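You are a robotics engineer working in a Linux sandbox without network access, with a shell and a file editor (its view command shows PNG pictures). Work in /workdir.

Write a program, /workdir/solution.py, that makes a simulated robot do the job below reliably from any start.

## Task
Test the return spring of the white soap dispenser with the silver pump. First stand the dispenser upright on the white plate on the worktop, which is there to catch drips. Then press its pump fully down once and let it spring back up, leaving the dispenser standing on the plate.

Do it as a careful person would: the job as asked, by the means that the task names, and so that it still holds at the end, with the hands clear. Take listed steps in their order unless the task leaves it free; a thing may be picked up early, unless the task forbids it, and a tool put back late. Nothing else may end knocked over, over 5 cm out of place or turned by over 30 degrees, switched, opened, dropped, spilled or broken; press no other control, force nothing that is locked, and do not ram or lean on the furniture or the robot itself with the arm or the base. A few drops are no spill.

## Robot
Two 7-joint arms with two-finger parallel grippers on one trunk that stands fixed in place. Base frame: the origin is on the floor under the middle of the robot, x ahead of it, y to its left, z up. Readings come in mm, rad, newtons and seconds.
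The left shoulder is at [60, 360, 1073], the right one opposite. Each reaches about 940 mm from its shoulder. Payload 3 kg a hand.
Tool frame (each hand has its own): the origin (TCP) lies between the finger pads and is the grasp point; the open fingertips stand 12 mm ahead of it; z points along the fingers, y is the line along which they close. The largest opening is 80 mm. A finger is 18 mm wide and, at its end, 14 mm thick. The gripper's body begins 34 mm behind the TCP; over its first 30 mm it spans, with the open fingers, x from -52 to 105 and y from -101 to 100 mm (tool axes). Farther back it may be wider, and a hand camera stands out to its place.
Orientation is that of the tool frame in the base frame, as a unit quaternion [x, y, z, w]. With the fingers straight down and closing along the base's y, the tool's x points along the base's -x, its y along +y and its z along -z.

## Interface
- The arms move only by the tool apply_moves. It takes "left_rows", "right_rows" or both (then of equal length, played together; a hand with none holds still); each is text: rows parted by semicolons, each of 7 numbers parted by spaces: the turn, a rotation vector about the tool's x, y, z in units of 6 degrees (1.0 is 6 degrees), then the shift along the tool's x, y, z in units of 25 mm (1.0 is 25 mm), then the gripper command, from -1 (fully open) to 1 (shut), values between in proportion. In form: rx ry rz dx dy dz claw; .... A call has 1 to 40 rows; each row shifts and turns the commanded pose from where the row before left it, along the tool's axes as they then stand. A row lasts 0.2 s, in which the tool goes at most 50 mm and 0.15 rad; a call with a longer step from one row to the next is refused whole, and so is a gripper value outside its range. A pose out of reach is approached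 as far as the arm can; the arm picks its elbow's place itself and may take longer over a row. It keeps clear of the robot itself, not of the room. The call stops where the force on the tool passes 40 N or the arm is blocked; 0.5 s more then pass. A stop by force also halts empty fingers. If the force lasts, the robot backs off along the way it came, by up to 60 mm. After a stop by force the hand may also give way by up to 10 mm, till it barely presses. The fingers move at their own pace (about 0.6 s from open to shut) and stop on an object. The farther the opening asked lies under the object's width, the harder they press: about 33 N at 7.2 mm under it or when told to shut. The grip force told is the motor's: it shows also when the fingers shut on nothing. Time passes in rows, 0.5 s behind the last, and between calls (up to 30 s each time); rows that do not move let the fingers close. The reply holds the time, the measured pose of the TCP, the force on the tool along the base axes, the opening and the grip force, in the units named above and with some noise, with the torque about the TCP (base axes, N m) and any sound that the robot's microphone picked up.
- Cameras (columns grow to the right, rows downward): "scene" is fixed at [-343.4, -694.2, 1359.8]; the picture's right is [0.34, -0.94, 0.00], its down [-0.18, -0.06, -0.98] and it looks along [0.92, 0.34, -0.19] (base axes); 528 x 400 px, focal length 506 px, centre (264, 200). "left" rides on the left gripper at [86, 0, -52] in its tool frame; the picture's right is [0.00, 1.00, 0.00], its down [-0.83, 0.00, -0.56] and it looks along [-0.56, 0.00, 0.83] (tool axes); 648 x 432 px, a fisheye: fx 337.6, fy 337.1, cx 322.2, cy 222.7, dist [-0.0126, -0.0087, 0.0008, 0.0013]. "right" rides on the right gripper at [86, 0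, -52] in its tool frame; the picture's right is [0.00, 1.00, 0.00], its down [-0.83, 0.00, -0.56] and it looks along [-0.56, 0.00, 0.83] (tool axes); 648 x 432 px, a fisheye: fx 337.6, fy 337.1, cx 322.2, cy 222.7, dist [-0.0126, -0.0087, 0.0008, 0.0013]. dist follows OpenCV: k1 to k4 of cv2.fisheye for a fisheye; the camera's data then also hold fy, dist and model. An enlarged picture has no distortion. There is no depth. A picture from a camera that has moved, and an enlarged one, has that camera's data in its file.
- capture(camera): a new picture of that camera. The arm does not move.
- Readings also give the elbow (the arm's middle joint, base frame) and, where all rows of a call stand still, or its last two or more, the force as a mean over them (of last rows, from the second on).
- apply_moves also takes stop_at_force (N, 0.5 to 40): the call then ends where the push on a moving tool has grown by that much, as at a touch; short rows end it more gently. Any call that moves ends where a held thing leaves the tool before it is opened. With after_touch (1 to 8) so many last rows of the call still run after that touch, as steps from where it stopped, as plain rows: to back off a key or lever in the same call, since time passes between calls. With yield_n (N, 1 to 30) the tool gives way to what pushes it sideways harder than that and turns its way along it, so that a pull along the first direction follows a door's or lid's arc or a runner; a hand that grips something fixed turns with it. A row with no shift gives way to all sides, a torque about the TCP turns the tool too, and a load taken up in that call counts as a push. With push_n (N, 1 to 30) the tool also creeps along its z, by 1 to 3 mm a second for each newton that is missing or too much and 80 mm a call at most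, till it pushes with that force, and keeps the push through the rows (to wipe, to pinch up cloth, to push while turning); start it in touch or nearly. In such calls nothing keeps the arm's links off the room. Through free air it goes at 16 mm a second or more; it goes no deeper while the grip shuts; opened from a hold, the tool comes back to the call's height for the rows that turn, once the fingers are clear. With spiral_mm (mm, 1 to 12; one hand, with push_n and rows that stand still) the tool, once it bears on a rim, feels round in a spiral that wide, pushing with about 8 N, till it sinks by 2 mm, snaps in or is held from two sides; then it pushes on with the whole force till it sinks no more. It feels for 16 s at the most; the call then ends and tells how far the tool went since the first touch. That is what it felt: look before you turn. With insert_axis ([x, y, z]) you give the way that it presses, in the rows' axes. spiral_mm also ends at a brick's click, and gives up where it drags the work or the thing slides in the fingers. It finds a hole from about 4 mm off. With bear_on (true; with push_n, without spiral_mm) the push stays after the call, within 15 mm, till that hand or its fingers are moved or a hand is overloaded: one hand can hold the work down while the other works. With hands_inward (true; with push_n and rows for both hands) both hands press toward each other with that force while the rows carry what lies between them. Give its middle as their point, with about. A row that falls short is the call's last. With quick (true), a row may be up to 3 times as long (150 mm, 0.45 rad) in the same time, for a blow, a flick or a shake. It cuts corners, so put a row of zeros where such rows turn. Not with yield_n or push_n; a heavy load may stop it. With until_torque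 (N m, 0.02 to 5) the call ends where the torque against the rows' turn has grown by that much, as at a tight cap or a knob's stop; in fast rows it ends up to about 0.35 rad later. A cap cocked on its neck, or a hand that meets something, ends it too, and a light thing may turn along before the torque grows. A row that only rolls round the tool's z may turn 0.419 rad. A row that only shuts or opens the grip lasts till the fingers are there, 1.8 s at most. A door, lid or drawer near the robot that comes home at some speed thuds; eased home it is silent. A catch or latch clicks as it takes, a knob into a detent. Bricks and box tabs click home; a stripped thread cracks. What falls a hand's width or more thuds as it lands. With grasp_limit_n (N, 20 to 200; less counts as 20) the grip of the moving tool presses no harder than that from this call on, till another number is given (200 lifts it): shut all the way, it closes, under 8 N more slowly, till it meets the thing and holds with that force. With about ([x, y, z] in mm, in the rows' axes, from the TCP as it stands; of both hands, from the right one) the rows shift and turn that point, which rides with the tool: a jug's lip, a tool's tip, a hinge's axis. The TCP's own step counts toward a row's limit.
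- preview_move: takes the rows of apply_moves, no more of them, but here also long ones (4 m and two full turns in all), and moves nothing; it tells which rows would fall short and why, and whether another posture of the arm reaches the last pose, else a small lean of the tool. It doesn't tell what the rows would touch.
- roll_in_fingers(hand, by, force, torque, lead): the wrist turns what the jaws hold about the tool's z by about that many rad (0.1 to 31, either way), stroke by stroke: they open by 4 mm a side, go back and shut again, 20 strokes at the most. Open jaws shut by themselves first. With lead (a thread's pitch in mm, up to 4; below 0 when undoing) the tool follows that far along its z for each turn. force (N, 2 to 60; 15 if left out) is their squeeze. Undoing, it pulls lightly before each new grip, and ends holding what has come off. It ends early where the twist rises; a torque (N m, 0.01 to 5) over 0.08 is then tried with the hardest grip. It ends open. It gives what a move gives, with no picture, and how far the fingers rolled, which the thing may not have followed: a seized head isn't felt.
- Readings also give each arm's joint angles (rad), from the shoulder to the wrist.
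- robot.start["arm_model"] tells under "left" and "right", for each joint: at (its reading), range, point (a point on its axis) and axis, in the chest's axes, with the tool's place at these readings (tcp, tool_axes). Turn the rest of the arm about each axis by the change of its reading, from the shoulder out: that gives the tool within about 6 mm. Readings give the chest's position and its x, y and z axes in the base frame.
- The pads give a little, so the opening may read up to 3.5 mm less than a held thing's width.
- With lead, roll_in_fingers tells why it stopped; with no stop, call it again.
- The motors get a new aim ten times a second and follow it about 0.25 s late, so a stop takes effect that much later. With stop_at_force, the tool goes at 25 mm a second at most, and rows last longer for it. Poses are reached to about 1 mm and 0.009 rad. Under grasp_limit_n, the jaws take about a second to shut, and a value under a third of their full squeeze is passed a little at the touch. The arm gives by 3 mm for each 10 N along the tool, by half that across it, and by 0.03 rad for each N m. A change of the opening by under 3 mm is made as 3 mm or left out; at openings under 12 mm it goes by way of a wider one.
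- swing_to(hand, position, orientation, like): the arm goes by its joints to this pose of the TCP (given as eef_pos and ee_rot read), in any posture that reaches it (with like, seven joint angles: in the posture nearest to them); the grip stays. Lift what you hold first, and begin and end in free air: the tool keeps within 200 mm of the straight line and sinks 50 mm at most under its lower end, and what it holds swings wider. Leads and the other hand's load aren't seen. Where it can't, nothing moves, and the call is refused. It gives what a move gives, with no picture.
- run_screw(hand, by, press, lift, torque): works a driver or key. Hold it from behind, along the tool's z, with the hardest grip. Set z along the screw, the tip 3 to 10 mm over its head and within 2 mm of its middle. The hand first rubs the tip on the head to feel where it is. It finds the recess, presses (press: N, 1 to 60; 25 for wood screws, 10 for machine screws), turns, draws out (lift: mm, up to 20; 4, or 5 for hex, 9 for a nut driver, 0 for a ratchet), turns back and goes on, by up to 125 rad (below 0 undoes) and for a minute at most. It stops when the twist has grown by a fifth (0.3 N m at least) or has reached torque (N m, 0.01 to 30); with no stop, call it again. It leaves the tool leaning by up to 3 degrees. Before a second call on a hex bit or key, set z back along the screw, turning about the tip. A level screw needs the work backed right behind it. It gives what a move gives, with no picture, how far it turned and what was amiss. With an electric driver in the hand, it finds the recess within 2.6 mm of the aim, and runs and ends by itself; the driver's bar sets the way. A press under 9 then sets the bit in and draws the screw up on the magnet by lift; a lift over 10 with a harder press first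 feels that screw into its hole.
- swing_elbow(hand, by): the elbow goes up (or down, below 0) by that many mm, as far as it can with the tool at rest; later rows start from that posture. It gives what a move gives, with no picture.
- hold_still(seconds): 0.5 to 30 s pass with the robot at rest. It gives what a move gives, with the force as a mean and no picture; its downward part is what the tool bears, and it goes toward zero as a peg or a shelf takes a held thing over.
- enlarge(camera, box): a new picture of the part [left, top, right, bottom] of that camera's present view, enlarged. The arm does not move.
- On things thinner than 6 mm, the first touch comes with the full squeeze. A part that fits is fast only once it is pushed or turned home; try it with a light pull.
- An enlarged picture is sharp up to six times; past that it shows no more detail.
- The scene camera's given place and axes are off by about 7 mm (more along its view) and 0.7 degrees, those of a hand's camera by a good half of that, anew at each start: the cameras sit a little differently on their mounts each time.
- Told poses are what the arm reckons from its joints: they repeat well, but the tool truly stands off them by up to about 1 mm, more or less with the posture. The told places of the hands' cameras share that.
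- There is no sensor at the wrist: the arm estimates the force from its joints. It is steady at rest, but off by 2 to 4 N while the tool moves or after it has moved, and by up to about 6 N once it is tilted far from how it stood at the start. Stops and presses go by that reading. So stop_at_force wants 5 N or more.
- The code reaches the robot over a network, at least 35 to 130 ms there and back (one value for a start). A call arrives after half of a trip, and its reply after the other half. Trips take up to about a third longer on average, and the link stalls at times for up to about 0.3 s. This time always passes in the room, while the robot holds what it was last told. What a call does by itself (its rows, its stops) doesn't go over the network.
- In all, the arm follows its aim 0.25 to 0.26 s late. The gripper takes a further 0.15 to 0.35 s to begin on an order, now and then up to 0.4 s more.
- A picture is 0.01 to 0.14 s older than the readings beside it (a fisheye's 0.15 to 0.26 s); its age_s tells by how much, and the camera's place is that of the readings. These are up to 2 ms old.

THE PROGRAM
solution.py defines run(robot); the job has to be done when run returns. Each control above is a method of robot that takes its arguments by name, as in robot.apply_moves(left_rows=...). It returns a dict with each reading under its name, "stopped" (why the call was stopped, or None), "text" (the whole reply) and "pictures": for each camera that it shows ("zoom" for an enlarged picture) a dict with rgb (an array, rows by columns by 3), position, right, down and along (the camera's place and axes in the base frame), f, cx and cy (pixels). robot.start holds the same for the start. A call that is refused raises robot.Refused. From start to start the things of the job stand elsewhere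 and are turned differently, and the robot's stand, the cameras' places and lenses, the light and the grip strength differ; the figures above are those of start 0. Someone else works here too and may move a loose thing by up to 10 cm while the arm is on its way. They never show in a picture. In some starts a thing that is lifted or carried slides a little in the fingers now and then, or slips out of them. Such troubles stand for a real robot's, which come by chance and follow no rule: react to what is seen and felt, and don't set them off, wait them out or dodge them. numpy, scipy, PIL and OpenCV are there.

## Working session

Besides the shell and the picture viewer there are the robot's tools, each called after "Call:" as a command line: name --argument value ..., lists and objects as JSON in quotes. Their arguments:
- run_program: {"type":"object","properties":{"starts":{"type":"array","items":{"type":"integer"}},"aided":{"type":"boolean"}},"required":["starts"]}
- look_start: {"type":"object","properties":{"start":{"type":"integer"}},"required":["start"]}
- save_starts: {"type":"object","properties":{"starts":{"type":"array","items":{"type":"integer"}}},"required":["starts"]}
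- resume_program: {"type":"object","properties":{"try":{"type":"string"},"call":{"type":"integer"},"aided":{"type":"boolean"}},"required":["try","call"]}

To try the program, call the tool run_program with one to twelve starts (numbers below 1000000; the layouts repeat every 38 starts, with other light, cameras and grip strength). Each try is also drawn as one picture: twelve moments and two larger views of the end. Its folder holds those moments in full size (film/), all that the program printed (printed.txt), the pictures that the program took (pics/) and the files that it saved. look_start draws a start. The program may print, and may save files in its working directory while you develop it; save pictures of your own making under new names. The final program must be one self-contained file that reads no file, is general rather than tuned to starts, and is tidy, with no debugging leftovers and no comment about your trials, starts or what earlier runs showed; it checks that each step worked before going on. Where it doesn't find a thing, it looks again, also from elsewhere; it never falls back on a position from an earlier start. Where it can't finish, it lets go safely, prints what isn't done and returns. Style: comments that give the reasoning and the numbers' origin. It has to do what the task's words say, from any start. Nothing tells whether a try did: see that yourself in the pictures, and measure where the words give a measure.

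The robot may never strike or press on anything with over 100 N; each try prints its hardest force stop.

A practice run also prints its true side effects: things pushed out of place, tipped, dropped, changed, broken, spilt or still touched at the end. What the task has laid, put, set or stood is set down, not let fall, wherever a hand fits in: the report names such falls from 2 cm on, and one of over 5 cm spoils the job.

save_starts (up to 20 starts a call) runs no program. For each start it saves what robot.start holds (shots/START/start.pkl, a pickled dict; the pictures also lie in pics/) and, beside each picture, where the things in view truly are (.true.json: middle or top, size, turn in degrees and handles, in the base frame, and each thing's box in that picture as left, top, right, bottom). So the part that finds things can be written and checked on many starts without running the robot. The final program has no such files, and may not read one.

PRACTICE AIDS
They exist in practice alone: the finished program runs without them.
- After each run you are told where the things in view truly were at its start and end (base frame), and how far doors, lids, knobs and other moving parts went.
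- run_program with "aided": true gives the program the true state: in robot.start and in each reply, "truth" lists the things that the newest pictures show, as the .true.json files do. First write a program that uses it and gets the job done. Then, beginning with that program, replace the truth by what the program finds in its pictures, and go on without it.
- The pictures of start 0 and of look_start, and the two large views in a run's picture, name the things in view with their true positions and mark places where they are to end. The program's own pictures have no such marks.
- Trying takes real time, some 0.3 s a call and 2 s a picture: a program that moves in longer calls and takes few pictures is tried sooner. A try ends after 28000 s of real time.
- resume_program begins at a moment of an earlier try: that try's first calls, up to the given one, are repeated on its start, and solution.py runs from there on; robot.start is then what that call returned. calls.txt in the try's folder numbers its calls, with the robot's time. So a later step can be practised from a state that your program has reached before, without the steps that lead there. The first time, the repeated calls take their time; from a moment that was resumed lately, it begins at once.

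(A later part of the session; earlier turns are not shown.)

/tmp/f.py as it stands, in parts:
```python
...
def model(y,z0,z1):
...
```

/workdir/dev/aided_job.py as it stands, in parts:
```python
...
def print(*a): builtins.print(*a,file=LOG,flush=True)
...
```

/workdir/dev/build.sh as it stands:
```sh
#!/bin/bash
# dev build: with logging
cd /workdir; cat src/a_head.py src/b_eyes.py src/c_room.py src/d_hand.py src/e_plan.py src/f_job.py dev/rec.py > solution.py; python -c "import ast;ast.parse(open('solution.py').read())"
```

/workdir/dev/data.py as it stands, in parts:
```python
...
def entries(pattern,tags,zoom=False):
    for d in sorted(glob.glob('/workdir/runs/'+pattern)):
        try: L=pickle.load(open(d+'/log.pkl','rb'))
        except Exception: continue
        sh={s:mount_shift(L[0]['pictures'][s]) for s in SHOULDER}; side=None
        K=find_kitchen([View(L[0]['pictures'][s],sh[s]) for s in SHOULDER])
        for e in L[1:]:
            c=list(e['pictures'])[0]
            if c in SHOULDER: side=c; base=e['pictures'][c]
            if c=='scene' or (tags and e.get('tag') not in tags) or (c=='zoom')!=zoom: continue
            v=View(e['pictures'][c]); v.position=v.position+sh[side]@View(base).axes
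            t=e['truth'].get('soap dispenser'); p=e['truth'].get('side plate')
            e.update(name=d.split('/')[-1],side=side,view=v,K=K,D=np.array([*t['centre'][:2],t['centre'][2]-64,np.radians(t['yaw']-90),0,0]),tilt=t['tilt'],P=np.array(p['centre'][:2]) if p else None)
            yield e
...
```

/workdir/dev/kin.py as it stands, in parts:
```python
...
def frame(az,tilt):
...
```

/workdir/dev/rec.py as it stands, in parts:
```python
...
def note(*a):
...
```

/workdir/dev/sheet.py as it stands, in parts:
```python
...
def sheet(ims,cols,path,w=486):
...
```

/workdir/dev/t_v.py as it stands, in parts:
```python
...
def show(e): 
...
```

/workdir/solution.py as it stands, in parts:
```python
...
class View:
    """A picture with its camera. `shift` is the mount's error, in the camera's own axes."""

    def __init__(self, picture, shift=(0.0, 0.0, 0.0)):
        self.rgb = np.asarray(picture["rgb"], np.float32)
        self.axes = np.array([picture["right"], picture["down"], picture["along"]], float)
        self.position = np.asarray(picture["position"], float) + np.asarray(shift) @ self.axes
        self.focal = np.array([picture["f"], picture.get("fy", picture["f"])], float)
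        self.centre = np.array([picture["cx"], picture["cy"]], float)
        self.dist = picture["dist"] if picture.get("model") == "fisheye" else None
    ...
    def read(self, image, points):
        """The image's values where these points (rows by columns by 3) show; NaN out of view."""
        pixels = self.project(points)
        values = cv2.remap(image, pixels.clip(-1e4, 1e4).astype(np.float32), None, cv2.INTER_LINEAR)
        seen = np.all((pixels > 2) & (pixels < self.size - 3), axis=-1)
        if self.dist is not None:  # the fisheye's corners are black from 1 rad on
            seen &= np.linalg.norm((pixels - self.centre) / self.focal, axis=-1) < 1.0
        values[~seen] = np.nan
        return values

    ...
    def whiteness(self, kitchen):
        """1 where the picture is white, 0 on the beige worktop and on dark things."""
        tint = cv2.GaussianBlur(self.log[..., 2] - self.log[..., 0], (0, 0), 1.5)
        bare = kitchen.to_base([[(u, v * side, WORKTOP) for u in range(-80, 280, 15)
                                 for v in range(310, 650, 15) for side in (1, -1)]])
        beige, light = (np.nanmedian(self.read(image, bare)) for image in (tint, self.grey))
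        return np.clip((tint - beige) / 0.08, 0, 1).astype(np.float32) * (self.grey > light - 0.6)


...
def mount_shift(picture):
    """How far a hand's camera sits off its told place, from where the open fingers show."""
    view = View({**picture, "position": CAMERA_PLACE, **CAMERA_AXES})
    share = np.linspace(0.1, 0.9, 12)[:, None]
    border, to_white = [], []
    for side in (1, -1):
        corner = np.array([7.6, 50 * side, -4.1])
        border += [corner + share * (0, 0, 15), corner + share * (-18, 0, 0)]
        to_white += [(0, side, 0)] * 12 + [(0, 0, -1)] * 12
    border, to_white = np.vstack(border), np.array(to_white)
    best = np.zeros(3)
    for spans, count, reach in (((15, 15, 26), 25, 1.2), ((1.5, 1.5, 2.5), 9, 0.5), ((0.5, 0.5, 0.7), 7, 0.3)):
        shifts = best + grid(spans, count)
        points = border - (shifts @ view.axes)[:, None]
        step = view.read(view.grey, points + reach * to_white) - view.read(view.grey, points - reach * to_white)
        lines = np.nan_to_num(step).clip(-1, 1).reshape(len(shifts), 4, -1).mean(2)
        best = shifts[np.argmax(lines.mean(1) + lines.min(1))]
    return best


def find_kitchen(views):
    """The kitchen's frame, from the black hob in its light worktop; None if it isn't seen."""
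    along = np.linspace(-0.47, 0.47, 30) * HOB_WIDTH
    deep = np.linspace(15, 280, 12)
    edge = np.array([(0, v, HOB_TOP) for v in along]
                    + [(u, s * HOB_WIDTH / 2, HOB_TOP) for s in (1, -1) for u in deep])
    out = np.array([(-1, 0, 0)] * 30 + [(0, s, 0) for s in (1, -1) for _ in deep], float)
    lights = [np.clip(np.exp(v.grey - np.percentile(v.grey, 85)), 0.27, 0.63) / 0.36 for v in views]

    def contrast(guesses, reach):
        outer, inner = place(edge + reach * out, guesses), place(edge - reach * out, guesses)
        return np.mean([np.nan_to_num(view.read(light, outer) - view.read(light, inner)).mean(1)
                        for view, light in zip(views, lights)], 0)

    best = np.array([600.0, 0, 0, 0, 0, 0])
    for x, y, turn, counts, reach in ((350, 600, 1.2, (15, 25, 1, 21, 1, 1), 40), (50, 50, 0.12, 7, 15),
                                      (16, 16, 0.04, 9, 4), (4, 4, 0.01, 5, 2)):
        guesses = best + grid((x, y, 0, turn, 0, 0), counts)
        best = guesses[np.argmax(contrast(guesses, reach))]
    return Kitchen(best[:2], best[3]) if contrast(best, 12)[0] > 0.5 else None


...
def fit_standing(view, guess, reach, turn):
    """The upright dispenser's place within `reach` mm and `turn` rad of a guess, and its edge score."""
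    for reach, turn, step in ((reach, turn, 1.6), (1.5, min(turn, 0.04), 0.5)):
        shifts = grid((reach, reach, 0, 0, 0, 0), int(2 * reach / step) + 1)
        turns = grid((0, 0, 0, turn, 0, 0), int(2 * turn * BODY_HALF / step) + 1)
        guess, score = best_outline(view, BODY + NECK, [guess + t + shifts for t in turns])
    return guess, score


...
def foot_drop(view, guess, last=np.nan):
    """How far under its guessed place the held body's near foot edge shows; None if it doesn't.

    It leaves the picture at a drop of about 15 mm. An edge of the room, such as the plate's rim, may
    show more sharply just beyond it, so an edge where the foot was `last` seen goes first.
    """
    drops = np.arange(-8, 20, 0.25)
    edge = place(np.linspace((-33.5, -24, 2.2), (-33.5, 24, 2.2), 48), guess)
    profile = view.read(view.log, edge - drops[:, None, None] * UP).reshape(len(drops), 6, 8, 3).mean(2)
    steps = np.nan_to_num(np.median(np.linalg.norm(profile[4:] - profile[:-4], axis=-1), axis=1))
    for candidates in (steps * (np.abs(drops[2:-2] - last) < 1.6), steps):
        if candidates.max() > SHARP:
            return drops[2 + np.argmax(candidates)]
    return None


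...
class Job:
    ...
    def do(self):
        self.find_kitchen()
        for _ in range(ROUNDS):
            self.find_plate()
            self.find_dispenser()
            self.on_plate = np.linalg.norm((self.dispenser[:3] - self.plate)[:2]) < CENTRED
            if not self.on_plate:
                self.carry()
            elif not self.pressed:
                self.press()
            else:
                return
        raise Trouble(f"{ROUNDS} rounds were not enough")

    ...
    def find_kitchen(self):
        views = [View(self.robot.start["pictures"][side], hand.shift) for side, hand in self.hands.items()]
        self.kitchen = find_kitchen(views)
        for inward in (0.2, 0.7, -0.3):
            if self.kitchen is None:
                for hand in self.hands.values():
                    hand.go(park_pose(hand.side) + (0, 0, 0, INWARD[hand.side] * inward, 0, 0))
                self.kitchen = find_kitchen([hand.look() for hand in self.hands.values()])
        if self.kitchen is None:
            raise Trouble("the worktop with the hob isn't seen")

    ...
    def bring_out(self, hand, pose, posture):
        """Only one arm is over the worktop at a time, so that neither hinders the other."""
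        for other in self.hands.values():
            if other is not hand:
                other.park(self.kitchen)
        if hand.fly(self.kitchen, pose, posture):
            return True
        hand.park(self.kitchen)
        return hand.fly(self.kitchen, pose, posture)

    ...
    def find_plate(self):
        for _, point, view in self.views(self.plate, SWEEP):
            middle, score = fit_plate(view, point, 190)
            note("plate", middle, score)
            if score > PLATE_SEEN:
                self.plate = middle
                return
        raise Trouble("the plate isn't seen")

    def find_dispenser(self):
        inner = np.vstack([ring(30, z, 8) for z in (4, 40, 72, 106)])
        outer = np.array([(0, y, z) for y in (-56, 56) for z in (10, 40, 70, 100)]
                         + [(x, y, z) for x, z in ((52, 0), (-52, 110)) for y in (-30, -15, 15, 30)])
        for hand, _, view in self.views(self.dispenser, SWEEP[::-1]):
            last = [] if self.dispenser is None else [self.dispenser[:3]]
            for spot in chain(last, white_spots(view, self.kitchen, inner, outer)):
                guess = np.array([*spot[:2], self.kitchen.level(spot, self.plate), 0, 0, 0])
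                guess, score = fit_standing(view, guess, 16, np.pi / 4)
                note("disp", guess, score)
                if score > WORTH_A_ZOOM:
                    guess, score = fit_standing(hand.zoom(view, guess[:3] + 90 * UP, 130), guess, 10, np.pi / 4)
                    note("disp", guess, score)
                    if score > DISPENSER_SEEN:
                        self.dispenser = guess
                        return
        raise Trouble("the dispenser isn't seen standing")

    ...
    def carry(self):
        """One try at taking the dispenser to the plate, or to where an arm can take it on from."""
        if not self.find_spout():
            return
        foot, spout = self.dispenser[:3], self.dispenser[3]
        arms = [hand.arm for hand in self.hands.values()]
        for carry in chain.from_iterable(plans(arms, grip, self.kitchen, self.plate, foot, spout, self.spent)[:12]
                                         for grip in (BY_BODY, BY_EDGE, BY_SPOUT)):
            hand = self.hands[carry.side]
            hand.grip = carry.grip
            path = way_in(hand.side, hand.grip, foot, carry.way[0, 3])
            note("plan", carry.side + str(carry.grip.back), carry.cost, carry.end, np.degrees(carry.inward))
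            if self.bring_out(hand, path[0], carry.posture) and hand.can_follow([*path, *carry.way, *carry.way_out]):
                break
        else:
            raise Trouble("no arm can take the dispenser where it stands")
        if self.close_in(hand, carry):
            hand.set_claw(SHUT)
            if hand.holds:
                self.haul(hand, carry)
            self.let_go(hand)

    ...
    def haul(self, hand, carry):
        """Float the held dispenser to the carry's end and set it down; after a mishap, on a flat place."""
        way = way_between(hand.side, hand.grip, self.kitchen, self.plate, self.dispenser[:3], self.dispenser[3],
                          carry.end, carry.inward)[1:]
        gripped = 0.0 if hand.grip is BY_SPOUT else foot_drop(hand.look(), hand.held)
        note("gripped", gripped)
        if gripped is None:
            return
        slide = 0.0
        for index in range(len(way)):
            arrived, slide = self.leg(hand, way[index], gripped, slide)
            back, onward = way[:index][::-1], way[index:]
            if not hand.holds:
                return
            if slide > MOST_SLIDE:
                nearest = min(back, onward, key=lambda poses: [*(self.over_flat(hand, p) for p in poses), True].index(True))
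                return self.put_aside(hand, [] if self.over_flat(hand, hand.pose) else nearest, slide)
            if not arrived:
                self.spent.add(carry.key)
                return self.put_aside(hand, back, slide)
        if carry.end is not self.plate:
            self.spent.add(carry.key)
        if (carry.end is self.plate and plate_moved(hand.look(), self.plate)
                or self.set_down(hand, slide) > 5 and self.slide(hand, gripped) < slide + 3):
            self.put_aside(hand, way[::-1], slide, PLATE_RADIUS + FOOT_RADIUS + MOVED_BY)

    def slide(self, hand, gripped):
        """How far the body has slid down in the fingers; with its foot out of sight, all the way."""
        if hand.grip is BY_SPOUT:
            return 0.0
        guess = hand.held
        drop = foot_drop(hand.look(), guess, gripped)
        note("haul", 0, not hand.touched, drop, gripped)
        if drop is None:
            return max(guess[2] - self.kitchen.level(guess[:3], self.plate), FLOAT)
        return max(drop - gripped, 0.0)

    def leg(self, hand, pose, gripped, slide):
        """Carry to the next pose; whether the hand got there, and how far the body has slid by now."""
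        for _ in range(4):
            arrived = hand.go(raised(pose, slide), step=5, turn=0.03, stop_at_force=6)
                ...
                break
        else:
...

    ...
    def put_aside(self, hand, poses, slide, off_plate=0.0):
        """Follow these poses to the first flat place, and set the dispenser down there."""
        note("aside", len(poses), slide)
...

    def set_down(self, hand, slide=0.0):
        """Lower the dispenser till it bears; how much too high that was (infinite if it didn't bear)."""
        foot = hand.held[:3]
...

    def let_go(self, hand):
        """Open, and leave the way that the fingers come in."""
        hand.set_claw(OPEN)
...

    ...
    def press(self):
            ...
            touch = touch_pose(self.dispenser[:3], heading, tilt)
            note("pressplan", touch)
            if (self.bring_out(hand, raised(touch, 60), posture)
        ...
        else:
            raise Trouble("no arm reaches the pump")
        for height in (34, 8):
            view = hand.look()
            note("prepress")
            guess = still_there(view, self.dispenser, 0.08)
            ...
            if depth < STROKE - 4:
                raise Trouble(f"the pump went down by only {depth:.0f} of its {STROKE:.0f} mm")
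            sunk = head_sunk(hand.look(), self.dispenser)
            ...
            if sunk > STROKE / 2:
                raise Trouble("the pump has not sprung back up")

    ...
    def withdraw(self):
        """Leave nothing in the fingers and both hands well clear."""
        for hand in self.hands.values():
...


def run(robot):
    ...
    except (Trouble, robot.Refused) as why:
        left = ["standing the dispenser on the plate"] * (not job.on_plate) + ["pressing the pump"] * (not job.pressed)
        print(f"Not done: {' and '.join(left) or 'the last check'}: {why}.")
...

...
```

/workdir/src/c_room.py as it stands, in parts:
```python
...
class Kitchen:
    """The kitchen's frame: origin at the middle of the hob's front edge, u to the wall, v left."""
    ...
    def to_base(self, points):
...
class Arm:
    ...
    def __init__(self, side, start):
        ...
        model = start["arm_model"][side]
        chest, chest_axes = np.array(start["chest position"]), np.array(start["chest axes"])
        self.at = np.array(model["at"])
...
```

```bash
cd /workdir && rm -rf src_old && cp -r src src_old && cat > src/a_head.py <<'E'
"""Stand the soap dispenser on the plate, then press its pump fully down once.

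The hands' cameras do all the finding, by laying a thing's known outline over a picture: first the hob,
which tells how the robot stands in the kitchen, then the plate and the dispenser. The job goes in
rounds. Each looks anew where both are and takes the one step that is due (carry, press or stop), so
every step is checked by the next round, and a thing that was moved or has slipped is simply taken again.

Units are mm, rad, N and s, in the robot's base frame unless "kitchen" or "tool" is said.
"""
from dataclasses import dataclass
from functools import cached_property
from itertools import chain, product

import cv2
import numpy as np
from scipy.spatial.transform import Rotation

# From the robot's data sheet. The camera's place and axes are in the tool's frame.
UP = np.array([0.0, 0.0, 1.0])
SHOULDER = {"left": np.array([60.0, 360.0, 1073.0]), "right": np.array([60.0, -360.0, 1073.0])}
INWARD = {"left": -1, "right": 1}  # the sign of a turn about UP toward the other arm
OPEN, SHUT = -1.0, 1.0
CAMERA_PLACE = (86.0, 0.0, -52.0)
CAMERA_AXES = {"right": (0, 1, 0), "down": (-0.8264, 0, -0.5632), "along": (-0.5632, 0, 0.8264)}

# Measured sizes. The cameras give no depth, so the known heights over the floor stand in for it.
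WORKTOP, HOB_TOP, HOB_WIDTH = 910.0, 916.0, 590.0
PLATE_RADIUS, PLATE_RIM, PLATE_WELL = 95.0, 928.0, 917.0
# The dispenser, from the middle of its foot: a square body with rounded edges, and the pump on top.
BODY_HALF, BODY_HEIGHT, BODY_ROUND = 36.0, 110.5, 8.0
HEAD_TOP, STROKE = 166.0, 13.0

FOOT_RADIUS = 55.0    # half the foot's diagonal, 51, and the error of a fit
CENTRED = 20.0        # this near the plate's middle the whole foot is well inside the rim
MOVED_BY = 100.0      # how far someone else may move a thing
APPROACH = 70.0       # the last, straight stretch to a grip; it begins with the fingertips 35 mm off the body
FLOAT = 13.0          # carrying height over the hob or the rim: low enough to land upright after a slip
LEG = 40.0            # the way carried between two looks at the grip; under the body's width
MOST_SLIDE = 8.0      # slid farther in the fingers, the foot has under 5 mm of FLOAT left: grip anew
REACH = 970.0         # shoulder to foot point: the arm's 940, and the foot lies ahead of the TCP and under it
SAFE_HEIGHT = 1090.0  # an empty hand swings above this: the pump's top is at 1083 at the most
ROUNDS = 30           # the job needs three, and each move, slip or change of hands one more

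# Edge scores (View.edge_score). An outline that lies on its thing scores 0.3 to 0.7, one that meets
# other edges by chance seldom 0.2. The wider the search, the more chances, so the more is asked.
STILL_SEEN, WORTH_A_ZOOM, PLATE_SEEN, DISPENSER_SEEN = 0.2, 0.24, 0.26, 0.36


class Trouble(Exception):
    """Something that keeps the job from going on."""


def unit(angle):
    return np.array([np.cos(angle), np.sin(angle), 0.0])


def wrap(angle):
    return (angle + np.pi) % (2 * np.pi) - np.pi


def grid(spans, counts):
    """Offsets spread evenly over +-spans."""
    counts = np.broadcast_to(counts, len(spans))
    lines = [np.linspace(-span, span, count) if span else [0.0] for span, count in zip(spans, counts)]
    return np.stack(np.meshgrid(*lines), -1).reshape(-1, len(spans))


def ring(radius, height, count):
    angles = np.linspace(0, 2 * np.pi, count, endpoint=False)
    return np.stack([radius * np.cos(angles), radius * np.sin(angles), np.full(count, height)], -1)


def place(points, guesses):
    """A model's points, for each guess (x, y, z, heading, pitch, roll) of its place."""
    guesses = np.atleast_2d(guesses)
    turns = Rotation.from_euler("ZYX", guesses[:, 3:]).as_matrix()
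    return guesses[:, None, :3] + points @ turns.transpose(0, 2, 1)
E
cat > src/b_eyes.py <<'E'


# ---------------------------------------------------------------- pictures

class View:
    """A picture with its camera. `shift` is the mount's error, in the camera's own axes."""

    def __init__(self, picture, shift=(0.0, 0.0, 0.0)):
        self.rgb = np.asarray(picture["rgb"], np.float32)
        self.axes = np.array([picture["right"], picture["down"], picture["along"]], float)
        self.position = np.asarray(picture["position"], float) + np.asarray(shift) @ self.axes
        self.focal = np.array([picture["f"], picture.get("fy", picture["f"])], float)
        self.centre = np.array([picture["cx"], picture["cy"]], float)
        self.dist = picture["dist"] if picture.get("model") == "fisheye" else None
        self.size = np.array(self.rgb.shape[1::-1])
        # In logarithms a contrast is the same in any light; the 10 calms the grain of dark parts.
        self.log = np.log(cv2.GaussianBlur(self.rgb, (0, 0), 1.0) + 10)
        self.grey = self.log.mean(2)

    def project(self, points):
        """The pixels of points, by the pinhole model or OpenCV's fisheye model."""
        p = (np.asarray(points, float) - self.position) @ self.axes.T
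        if self.dist is None:
            return p[..., :2] / np.maximum(p[..., 2:], 1e-3) * self.focal + self.centre
        r = np.hypot(p[..., 0], p[..., 1]) + 1e-9
        angle = np.arctan2(r, p[..., 2])
        bent = angle * np.polyval([*self.dist[::-1], 1.0], angle ** 2)
        return p[..., :2] * (bent / r)[..., None] * self.focal + self.centre

    def read(self, image, points):
        """The image's values where these points (rows by columns by 3) show; NaN out of view."""
        pixels = self.project(points)
        values = cv2.remap(image, pixels.clip(-1e4, 1e4).astype(np.float32), None, cv2.INTER_LINEAR)
        seen = np.all((pixels > 2) & (pixels < self.size - 3), axis=-1)
        if self.dist is not None:  # the fisheye's corners are black from 1 rad on
            seen &= np.linalg.norm((pixels - self.centre) / self.focal, axis=-1) < 1.0
        values[~seen] = np.nan
        return values

    @cached_property
    def edges(self):
        """The gradient's square (xx, xy, yy), scaled so that white on beige counts like white on black.

        The scale comes from the strongest edge within 10 pixels; a floor of ten times the flat parts'
        power keeps the grain from counting as edges.
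        """
        gx, gy = (cv2.Scharr(self.log, -1, *order) for order in ((1, 0), (0, 1)))
        square = np.stack([(gx * gx).sum(2), (gx * gy).sum(2), (gy * gy).sum(2)], -1)
        power = square[..., 0] + square[..., 2]
        power += 10 * np.percentile(power, 30) + 1e-9
        return square / np.sqrt(power * cv2.dilate(power, np.ones((21, 21))))[..., None]

    def edge_score(self, points, tangents):
        """For each outline, the mean over its points: 1 on an edge along it, -1 on one across it."""
        xx, xy, yy = np.moveaxis(self.read(self.edges, points), -1, 0)
        tx, ty = np.moveaxis(self.project(points + tangents) - self.project(points), -1, 0)
        along = ((xx - yy) * (ty * ty - tx * tx) - 4 * xy * tx * ty) / (tx * tx + ty * ty + 1e-9)
        return np.nan_to_num(along).mean(-1)

    def whiteness(self, kitchen):
        """1 where the picture is white, 0 on the beige worktop and on dark things.

        The worktop beside the hob is the reference, so the light's colour drops out. White is some 8 %
        bluer than it, and even in shade more than half as bright (0.6 in logarithms).
        """
        tint = cv2.GaussianBlur(self.log[..., 2] - self.log[..., 0], (0, 0), 1.5)
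        bare = kitchen.to_base([[(u, v * side, WORKTOP) for u in range(-80, 280, 15)
                                 for v in range(310, 650, 15) for side in (1, -1)]])
        beige, light = (np.nanmedian(self.read(image, bare)) for image in (tint, self.grey))
        return np.clip((tint - beige) / 0.08, 0, 1).astype(np.float32) * (self.grey > light - 0.6)


def mount_shift(picture):
    """How far a hand's camera sits off its told place, from where the open fingers show.

    The mount is some 4 mm off, which is all the room that the jaws have on each side of the body.
    """
    view = View({**picture, "position": CAMERA_PLACE, **CAMERA_AXES})
    # Two borders between each finger's black pad and its light shank, from their corner (tool frame).
    share = np.linspace(0.1, 0.9, 12)[:, None]
    border, to_light = [], []
    for side in (1, -1):
        corner = np.array([7.6, 50 * side, -4.1])
        border += [corner + share * (0, 0, 15), corner + share * (-18, 0, 0)]
        to_light += [(0, side, 0)] * 12 + [(0, 0, -1)] * 12
    border, to_light = np.vstack(border), np.array(to_light)
    best = np.zeros(3)
    # From coarse to fine; the first spans are about four times the mount's error, most along the view.
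    for spans, count, reach in (((15, 15, 26), 25, 1.2), ((1.5, 1.5, 2.5), 9, 0.5), ((0.5, 0.5, 0.7), 7, 0.3)):
        shifts = best + grid(spans, count)
        points = border - (shifts @ view.axes)[:, None]
        step = view.read(view.grey, points + reach * to_light) - view.read(view.grey, points - reach * to_light)
        lines = np.nan_to_num(step).clip(-1, 1).reshape(len(shifts), 4, -1).mean(2)
        best = shifts[np.argmax(lines.mean(1) + lines.min(1))]  # the weakest too, so that all four must fit
    return best


def fit_kitchen(views):
    """The kitchen's frame, from the black hob in its light worktop; None if it isn't seen."""
    # The hob's front edge and the front half of its sides, with the way out of the hob at each point.
    wide, deep = np.linspace(-0.47, 0.47, 30) * HOB_WIDTH, np.linspace(15, 280, 12)
    edge = np.array([(0, v, HOB_TOP) for v in wide]
                    + [(u, side * HOB_WIDTH / 2, HOB_TOP) for side in (1, -1) for u in deep])
    out = np.array([(-1, 0, 0) for _ in wide] + [(0, side, 0) for side in (1, -1) for _ in deep], float)
    # Against the picture's bright parts the hob is under 0.27 and the worktop over 0.63: a step of 1.
    lights = [np.clip(np.exp(view.grey - np.percentile(view.grey, 85)), 0.27, 0.63) / 0.36 for view in views]

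    def contrast(guesses, reach):
        outer, inner = place(edge + reach * out, guesses), place(edge - reach * out, guesses)
        return np.mean([np.nan_to_num(view.read(light, outer) - view.read(light, inner)).mean(1)
                        for view, light in zip(views, lights)], 0)

    # From coarse to fine, beginning with all places in the arms' reach and turns of up to 70 degrees.
    best = np.array([600.0, 0, 0, 0, 0, 0])
    for x, y, turn, counts, reach in ((350, 600, 1.2, (15, 25, 1, 21, 1, 1), 40), (50, 50, 0.12, 7, 15),
                                      (16, 16, 0.04, 9, 4), (4, 4, 0.01, 5, 2)):
        guesses = best + grid((x, y, 0, turn, 0, 0), counts)
        best = guesses[np.argmax(contrast(guesses, reach))]
    return Kitchen(best[:2], best[3]) if contrast(best, 12)[0] > 0.5 else None  # half of the edge must show


def fit_plate(view, guess, reach):
    """The middle of the plate's well within `reach` of a guess, and the edge score of its rim."""
    out = ring(1, 0, 120)
    toward = (view.position - guess) * (1, 1, 0)
    near = (out @ toward / np.linalg.norm(toward)).clip(0)
    # On the camera's side the outline is the lower edge of the rim, which is 3 mm thick.
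    rim = PLATE_RADIUS * out + np.outer(PLATE_RIM - PLATE_WELL - 3 * near, UP)
    guess = np.array([guess[0], guess[1], PLATE_WELL])
    for reach, step in ((reach, 2.2), (2.2, 0.7)):  # an edge is about 2 mm wide, seen from above
        middles = guess + grid((reach, reach, 0), int(2 * reach / step) + 1)
        scores = view.edge_score(middles[:, None] + rim, np.cross(UP, out))
        guess = middles[np.argmax(scores)]
    return guess, scores.max()


def plate_moved(view, middle):
    """Whether the rim shows plainly better elsewhere. The held body hides too much of it to ask more."""
    return fit_plate(view, middle, MOVED_BY + 10)[1] > fit_plate(view, middle, CENTRED)[1] + 0.03


def body_rods():
    """The body's twelve rounded edges."""
    core = np.diag([BODY_HALF, BODY_HALF, BODY_HEIGHT / 2]) - BODY_ROUND * np.eye(3)
    for along, a, b in (core, np.roll(core, 1, 0), np.roll(core, 2, 0)):
        for faces in product((a, -a), (b, -b)):
            middle = BODY_HEIGHT / 2 * UP + sum(faces)
            yield middle - along, middle + along, BODY_ROUND, faces


# The dispenser as round rods: two ends, the radius, and the faces between which a rod is bare.
DISPENSER = [*body_rods(),
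             ((0, 0, 112), (0, 0, 126), 13, ()),   # collar
             ((0, 0, 129), (0, 0, 151), 3.4, ()),  # stem
             ((0, 0, 153), (0, 0, 165), 11, ())]   # head


def outline(view, guess):
    """Points, 4 mm apart, and tangents where the lines of sight graze the dispenser; in its own frame."""
    eye = Rotation.from_euler("ZYX", guess[3:]).inv().apply(view.position - guess[:3])
    points, tangents = [], []
    for start, end, radius, faces in DISPENSER:
        length = np.linalg.norm(np.subtract(end, start))
        along = np.subtract(end, start) / length
        across = np.cross(along, eye - start)
        distance = np.linalg.norm(across)
        cos = min(radius / distance, 1.0)
        for side in (1, -1):
            normal = (cos * np.cross(across, along) + side * np.sqrt(1 - cos ** 2) * across) / distance
            if all(normal @ face >= 0 for face in faces):
                count = int(length / 4)
                points += list(np.linspace(start, end, count) + radius * normal)
                tangents += [along] * count
    return np.array(points), np.array(tangents)


def best_outline(view, batches):
    """The best guess and its edge score. A batch's guesses lie close enough to share one outline."""
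    scores = []
    for guesses in batches:
        points, tangents = outline(view, guesses.mean(0))
        placed = place(points, guesses)
        scores.extend(view.edge_score(placed, place(points + tangents, guesses) - placed))
    return np.concatenate(batches)[np.argmax(scores)], max(scores)


def fit_standing(view, guess, reach, turn):
    """The upright dispenser's place within `reach` mm and `turn` rad of a guess, and its edge score."""
    for reach, turn, step in ((reach, turn, 1.6), (1.5, min(turn, 0.04), 0.5)):  # by an edge's width, then finer
        shifts = grid((reach, reach, 0, 0, 0, 0), int(2 * reach / step) + 1)
        turns = grid((0, 0, 0, turn, 0, 0), int(2 * turn * BODY_HALF / step) + 1)
        guess, score = best_outline(view, [guess + one + shifts for one in turns])
    return guess, score


def still_there(view, guess, turn):
    """The dispenser's place within 8 mm (a fit's worst error) of a guess; None if it is gone from there.

    Part of an outline can lie on a dispenser that has been moved, so all places to which it may have been
    moved are scored too, but for those that the camera is in. Being so many, they must win by 0.05.
    """
    found, score = fit_standing(view, guess, 8, turn)
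    tile = grid((8, 8, 0, 0, 0, 0), 9)
    others = [found + shift + tile for shift in grid((108, 108, 0, 0, 0, 0), 13)
              if 20 < np.linalg.norm(shift) < MOVED_BY + 15
              and np.linalg.norm(found[:3] + shift[:3] + BODY_HEIGHT / 2 * UP - view.position) > BODY_HEIGHT]
    rival = best_outline(view, others)[1]
    note("still", found, score, rival)
    return found if score > max(STILL_SEEN, rival - 0.05) else None


def white_spots(view, kitchen):
    """The four likeliest foot points for a white thing of the body's size, on all the free worktop."""
    # Points in the body, and 16 to 20 mm outside its outline; their x runs toward the camera.
    inner = np.vstack([ring(30, z, 8) for z in (4, 40, 72, 106)])
    outer = np.array([(0, y, z) for y in (-56, 56) for z in (10, 40, 70, 100)]
                     + [(x, y, z) for x, z in ((52, 0), (-52, 110)) for y in (-30, -15, 15, 30)])
    white = view.whiteness(kitchen)
    spots = kitchen.to_base(grid((210, 780, 0), (53, 196, 1)) + (120, -120, WORKTOP))  # 8 mm apart
    toward = view.position - spots
    guesses = np.column_stack([spots, np.arctan2(toward[:, 1], toward[:, 0]), np.zeros((len(spots), 2))])
    scores = (np.nan_to_num(view.read(white, place(inner, guesses))).mean(1)
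              - np.nan_to_num(view.read(white, place(outer, guesses)), nan=0.5).mean(1))
    for _ in range(4):
        best = np.argmax(scores)
        if scores[best] < 0.25:  # lenient, since the outline decides
            return
        yield spots[best]
        scores[np.linalg.norm(spots - spots[best], axis=1) < 25] = 0


def spout_scores(view, guess):
    """For each of the four faces, how plainly a shiny rod stands out over it, brighter or darker."""
    rod = np.linspace((22, 0, 159), (56, 0, 158), 12)  # the spout's straight part, 6 mm thick
    scores = []
    for quarter in range(4):
        points = place(rod, guess + (0, 0, 0, quarter * np.pi / 2, 0, 0))[0]
        across = np.cross(points[-1] - points[0], points[0] - view.position)
        across /= np.linalg.norm(across)
        profile = view.read(view.grey, points + np.arange(-8, 9)[:, None, None] * across)  # 1 mm a line
        best = 0
        for middle in range(5, 12):  # the guess may be 3 mm off
            core, flanks = profile[middle - 3:middle + 4], profile[[middle - 5, middle + 5]]
            out = np.maximum(core.max(0) - flanks.max(0), 0) + np.maximum(flanks.min(0) - core.min(0), 0)
            best = max(best, np.percentile(np.nan_to_num(out), 20))  # it must show along 80 % of its length
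        scores.append(best)
    return np.array(scores)


def foot_drop(view, guess, last=np.nan):
    """How far under its guessed place the held body's near foot edge shows; None if it doesn't.

    It leaves the picture at a drop of about 15 mm. An edge of the room, such as the plate's rim, may
    show more sharply just beyond it, so an edge where the foot was `last` seen goes first.
    """
    drops = np.arange(-8, 20, 0.25)
    edge = place(np.linspace((-33.5, -24, 2.2), (-33.5, 24, 2.2), 48), guess)  # the middle of its rounding
    profile = view.read(view.log, edge - drops[:, None, None] * UP).reshape(len(drops), 6, 8, 3).mean(2)
    # The colour's step over 1 mm, as the median of six stretches; 10 % is well over the grain.
    steps = np.nan_to_num(np.median(np.linalg.norm(profile[4:] - profile[:-4], axis=-1), axis=1))
    for candidates in (steps * (np.abs(drops[2:-2] - last) < 1.6), steps):
        if candidates.max() > 0.1:
            return drops[2 + np.argmax(candidates)]
    return None


def head_sunk(before, after, foot):
    """How much lower the pump's head shows in the second of two pictures from the same place."""
    patch = foot + (HEAD_TOP - 7) * UP + grid((10, 10, 0), 20) @ before.axes  # it covers the 22 mm head
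    shifts = grid((1.5, 1.5, STROKE), (5, 5, 27))  # sideways too, as the hand comes back to about 1 mm
    change = after.read(after.grey, patch + shifts[:, None]) - before.read(before.grey, patch[None])
    return -shifts[np.argmin(np.nan_to_num(np.abs(change), nan=1).mean(1)), 2]
E
grep -n "relay\|RELAY\|stand_off" -r dev/*.py | head; python --version
```

```text
dev/cov.py:6:    return f'{c.side[0]}{c.grip.back} {f(c.way[0])}>{f(c.way[-1])} {"direct" if c.end[2]==917 else "relay"} {c.cost:.1f}'
dev/exp1.py:16:        goal=stand_off(foot,p[3]); kw={}
Python 3.13.15
```

```bash
cd /workdir && cat > src/c_room.py <<'E'


# ---------------------------------------------------------------- the room

class Kitchen:
    """The kitchen's frame: origin on the floor under the middle of the hob's front edge, u to the wall, v left."""

    # What the arms keep clear of, as boxes measured from the hob: u from, to; v from, to; z from, to.
    SOLIDS = np.array([
        (-92, 600, -2000, 656, 0, HOB_TOP),    # worktop with the hob
        (-2000, 0, -2000, -617, 0, WORKTOP),   # its other leg, with the sink
        (505, 900, -2000, 2000, 0, 2500),      # back wall
        (175, 600, 330, 660, 1355, 2500),      # wall cupboards, each with its handle
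        (135, 175, 370, 400, 1395, 1600),
        (175, 600, -2000, -297, 1355, 2500),
        (135, 175, -370, -340, 1395, 1600),
        (60, 600, -300, 330, 1635, 2500),      # hood
        (-80, 600, 665, 1300, 0, 1800),        # fridge
        (285, 600, 410, 620, 0, 1165),         # kettle
        (415, 600, -300, -140, 0, 1200),       # oven gloves
        (360, 600, -410, -350, 0, 1110),       # round pot, as two boxes, and the utensils in it
        (385, 600, -438, -322, 0, 1110),
        (330, 600, -470, -300, 1110, 1240),
        (285, 600, -560, -310, 0, 928),        # the board under the pot
        (410, 600, -900, -560, 0, 1200),       # boards leaning on the wall
        (130, 600, -1400, -850, 0, 1120),      # toaster
    ], float)

    def __init__(self, origin, angle):
        self.origin = np.array([origin[0], origin[1], 0.0])
        self.axes = np.array([unit(angle), unit(angle + np.pi / 2), UP])

    def to_base(self, points):
        return self.origin + np.asarray(points, float) @ self.axes

    def from_base(self, points):
        return (np.asarray(points, float) - self.origin) @ self.axes.T

    def distance(self, points):
        """How far each point lies from the nearest solid."""
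        p = self.from_base(points)[..., None, :]
        out = np.maximum(np.maximum(self.SOLIDS[:, 0::2] - p, p - self.SOLIDS[:, 1::2]), 0)
        return np.linalg.norm(out, axis=-1).min(-1)

    def level(self, foot, plate, margin=0.0):
        """The height of what lies under a foot point; None if there is a step within `margin` of it."""
        u, v, _ = self.from_base(foot)
        on_hob = min(u, HOB_WIDTH / 2 - abs(v))
        on_plate = PLATE_RADIUS - np.linalg.norm((foot - plate)[:2])
        if abs(on_hob) < margin or -margin < on_plate < 1.2 * margin:  # more inside, for the rim's slope
            return None
        return PLATE_WELL if on_plate > 0 else HOB_TOP if on_hob > 0 else WORKTOP

    def route(self, start, end):
        """Corners (x, y) of a way over the worktop on which a slipping dispenser can't touch the hob's keys."""
        a, b = self.from_base(start), self.from_base(end)
        u, v, _ = np.linspace(a, b, 40).T
        corners = []
        if np.any((u < 110) & (v > -275) & (v < 215)):  # the row of keys, widened by FOOT_RADIUS
            corners = [self.to_base((115, v, 0)) for v in (-280, 220) if min(a[1], b[1]) < v < max(a[1], b[1])]
        if b[1] < a[1]:
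            corners.reverse()
        return np.array([start, *corners, end])[:, :2]


# ---------------------------------------------------------------- hand poses
# A pose is (x, y, z, heading, tilt, roll): the fingers point along the heading and down by the tilt,
# they close across it, and the camera is underneath, where it sees the dispenser's foot.

def tool_axes(pose):
    """The rotation matrix of a pose, or of each of many."""
    pose = np.asarray(pose, float)
    angles = np.stack([pose[..., 3], pose[..., 5], pose[..., 4] + np.pi / 2], -1)
    return Rotation.from_euler("ZXY", angles.reshape(-1, 3)).as_matrix().reshape(*pose.shape[:-1], 3, 3)


def pose_by(foot, heading, back, height, tilt):
    """The pose with the TCP so far short of a foot point, and so high over it."""
    return np.array([*(np.asarray(foot) - back * unit(heading) + height * UP), heading, tilt, 0.0])


def raised(pose, height):
    return pose + (0, 0, height, 0, 0, 0)


def bearing(side, point):
    """The direction in which a point lies from a shoulder."""
    away = np.asarray(point)[..., :2] - SHOULDER[side][:2]
    return np.arctan2(away[..., 1], away[..., 0])


def inward_heading(side, point, inward):
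    """The heading that is turned by `inward` from the arm's bearing toward the other arm."""
    return bearing(side, point) + INWARD[side] * inward


def in_wrist_range(side, point, heading):
    """The same heading, within half a turn of the middle of the last joint's range."""
    middle = inward_heading(side, point, np.pi / 4)
    return middle + wrap(heading - middle)


def sample(path, step=40.0, turn=0.15):
    """The path's poses with more in between, so that they are at most `step` and `turn` apart."""
    out = [np.asarray(path[0], float)]
    for end in path[1:]:
        start = out[-1]
        count = max(np.linalg.norm(end[:3] - start[:3]) / step, np.linalg.norm(end[3:] - start[3:]) / turn)
        out.extend(np.linspace(start, end, max(1, int(np.ceil(count))) + 1)[1:])
    return np.array(out)


@dataclass(frozen=True)
class Grip:
    """A way to hold the dispenser: the TCP's place against its foot point, and what the fingers close on."""
    back: float
    height: float
    tilt: float
    width: float
    faces: tuple  # the hand's possible headings, in quarter turns from the spout's

    def pose(self, foot, heading):
        return pose_by(foot, heading, self.back, self.height, self.tilt)

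    def held(self, pose):
        """The dispenser's place (foot, heading, pitch, roll) in a hand at this pose."""
        guess = pose - (0, 0, 0, 0, self.tilt, 0)
        guess[:3] = place(np.array([[self.back, 0, -self.height]]), guess)[0, 0]
        return guess


# The gripper's body begins only 34 mm behind the TCP, so the pump bars a grip from above. A slanting hand
# takes the body's upper part instead: the pads reach its flat sides, while the palm stays off its edge
# and the camera off the worktop. The spout must not point at the hand.
BY_BODY = Grip(17, 86, np.radians(33), 2 * BODY_HALF, (0, 1, -1))
# Only to fetch it from an awkward place: flatter and shallower for the farthest reach, or, where the
# room leaves no other side free, by the root of the spout.
BY_EDGE = Grip(24, 92, np.radians(28), 2 * BODY_HALF, (0, 1, -1))
BY_SPOUT = Grip(27, 159, np.radians(36), 6, (2,))


def way_in(side, grip, foot, heading):
    """The poses to a grip: a stand-off above SAFE_HEIGHT, the start of the straight approach, the grip.

    Near the shoulder the stand-off is steep, so that the arm needn't fold; far out it is flatter and drawn in.
    """
    far = np.interp(np.linalg.norm((foot - SHOULDER[side])[:2]), (520, 680), (0, 1))
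    stand_off = pose_by(foot - 90 * far * unit(bearing(side, foot)), heading, 85, 218, np.radians(62 - 17 * far))
    pose = grip.pose(foot, heading)
    return [stand_off, pose - APPROACH * np.pad(tool_axes(pose)[:, 2], (0, 3)), pose]


def way_to_pump(foot, heading, tilt):
    """Two poses to look from, one just over the pump, and the one that touches it.

    It is touched in its middle with the shut fingertips' lower edge, at (9, 0, 12) in the tool. A flatter
    hand looks from farther back: about 200 mm a radian keep the dispenser's foot in the picture.
    """
    sin, cos = np.sin(tilt), np.cos(tilt)
    back, height = 12 * cos - 9 * sin, HEAD_TOP + 12 * sin + 9 * cos
    aside = 200 * (np.radians(82) - tilt)
    return [pose_by(foot, heading, back + share * aside, height + over, tilt)
            for share, over in ((1, 60), (0.5, 20), (0, 8), (0, 0))]


def park_pose(side):
    """Fingers down, close in front of the shoulder and high over the worktop."""
    heading = -INWARD[side] * np.radians(10)
    return np.array([*(SHOULDER[side] + 270 * unit(heading))[:2], 1270, heading, np.pi / 2, 0])


def survey_pose(side, point, inward, back):
    """A pose that looks down on a point from under the wall cupboards, within the arm's easy reach."""
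    heading = inward_heading(side, point, inward)
    spot = point - back * unit(heading)
    reach = np.clip(np.linalg.norm((spot - SHOULDER[side])[:2]), 290, 660)
    x, y, _ = SHOULDER[side] + reach * unit(bearing(side, spot))
    return np.array([x, y, 1230, heading, np.radians(84), 0])


# ---------------------------------------------------------------- rehearsing

class Arm:
    """An arm's joints. The robot doesn't keep clear of the room, so paths are rehearsed here first."""

    # Balls (x, y, z in the tool, radius) that cover the gripper's body, its fingers, the camera and the wrist.
    HAND_BALLS = np.array(
        [(0, y, z, 26) for y in (-80, -40, 0, 40, 80) for z in (-55, -90)]
        + [(-40, 0, -64, 25), (0, -46, -5, 18), (0, 46, -5, 18), (95, 0, -68, 20),
           (0, 0, -135, 60), (0, 0, -200, 50), (0, 0, -245, 50)], float)
    FOREARM_RADIUS = 62.0
    LEVER = 300.0  # mm of shift that weigh like a radian of turn: about the hand's length from the wrist

    def __init__(self, side, start):
        self.side = side
        model = start["arm_model"][side]
        chest, chest_axes = np.array(start["chest position"]), np.array(start["chest axes"])
        self.at = np.array(model["at"])
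        self.low, self.high = np.array(model["range"]).T
        self.points = chest + np.array(model["point"]) @ chest_axes
        self.hinges = np.array(model["axis"]) @ chest_axes
        self.tcp = chest + np.array(model["tcp"]) @ chest_axes
        self.axes = (np.array(model["tool_axes"]) @ chest_axes).T
        self.random = np.random.default_rng(0)

    def links(self, angles):
        """For each posture: the TCP, the tool's axes, and each joint's point and hinge."""
        turn, shift = np.tile(np.eye(3), (len(angles), 1, 1)), np.zeros((len(angles), 3))
        points, hinges = [], []
        for point, hinge, change in zip(self.points, self.hinges, (angles - self.at).T):
            points.append(turn @ point + shift)
            hinges.append(turn @ hinge)
            turn = turn @ Rotation.from_rotvec(np.outer(change, hinge)).as_matrix()
            shift = points[-1] - turn @ point
        return turn @ self.tcp + shift, turn @ self.axes, np.stack(points, 1), np.stack(hinges, 1)

    def step(self, angles, poses):
        """The postures one damped least-squares step nearer to the poses, and how far off these were."""
        tcp, axes, points, hinges = self.links(angles)
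        turn = Rotation.from_matrix(tool_axes(poses) @ axes.transpose(0, 2, 1))
        error = np.hstack([(poses[:, :3] - tcp) / self.LEVER, turn.as_rotvec()])
        effects = np.concatenate([np.cross(hinges, tcp[:, None] - points) / self.LEVER, hinges], 2)
        for _ in range(2):  # the second time without the joints that would run into their stops
            normal = effects.transpose(0, 2, 1) @ effects + 2e-4 * np.eye(6)
            moved = angles + (effects @ np.linalg.solve(normal, error[..., None]))[..., 0].clip(-0.4, 0.4)
            effects = effects * ((moved > self.low) & (moved < self.high))[..., None]
        return moved.clip(self.low, self.high), self.LEVER * np.linalg.norm(error, axis=1)

    def settle(self, angles, poses, steps):
        """The postures that reach the poses from these angles on, and which of them do so to 2 mm."""
        angles, unsettled = np.array(angles), np.arange(len(angles))
        for _ in range(steps):
            angles[unsettled], off = self.step(angles[unsettled], poses[unsettled])
            unsettled = unsettled[off > 2]
            if not len(unsettled):
                break
        return angles, ~np.isin(np.arange(len(angles)), unsettled)

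    def postures(self, pose):
        """Postures for one pose, from a half-bent arm with the elbow upright or leaning to either side."""
        ahead = INWARD[self.side] * bearing(self.side, pose)
        twist = ahead - INWARD[self.side] * pose[3]
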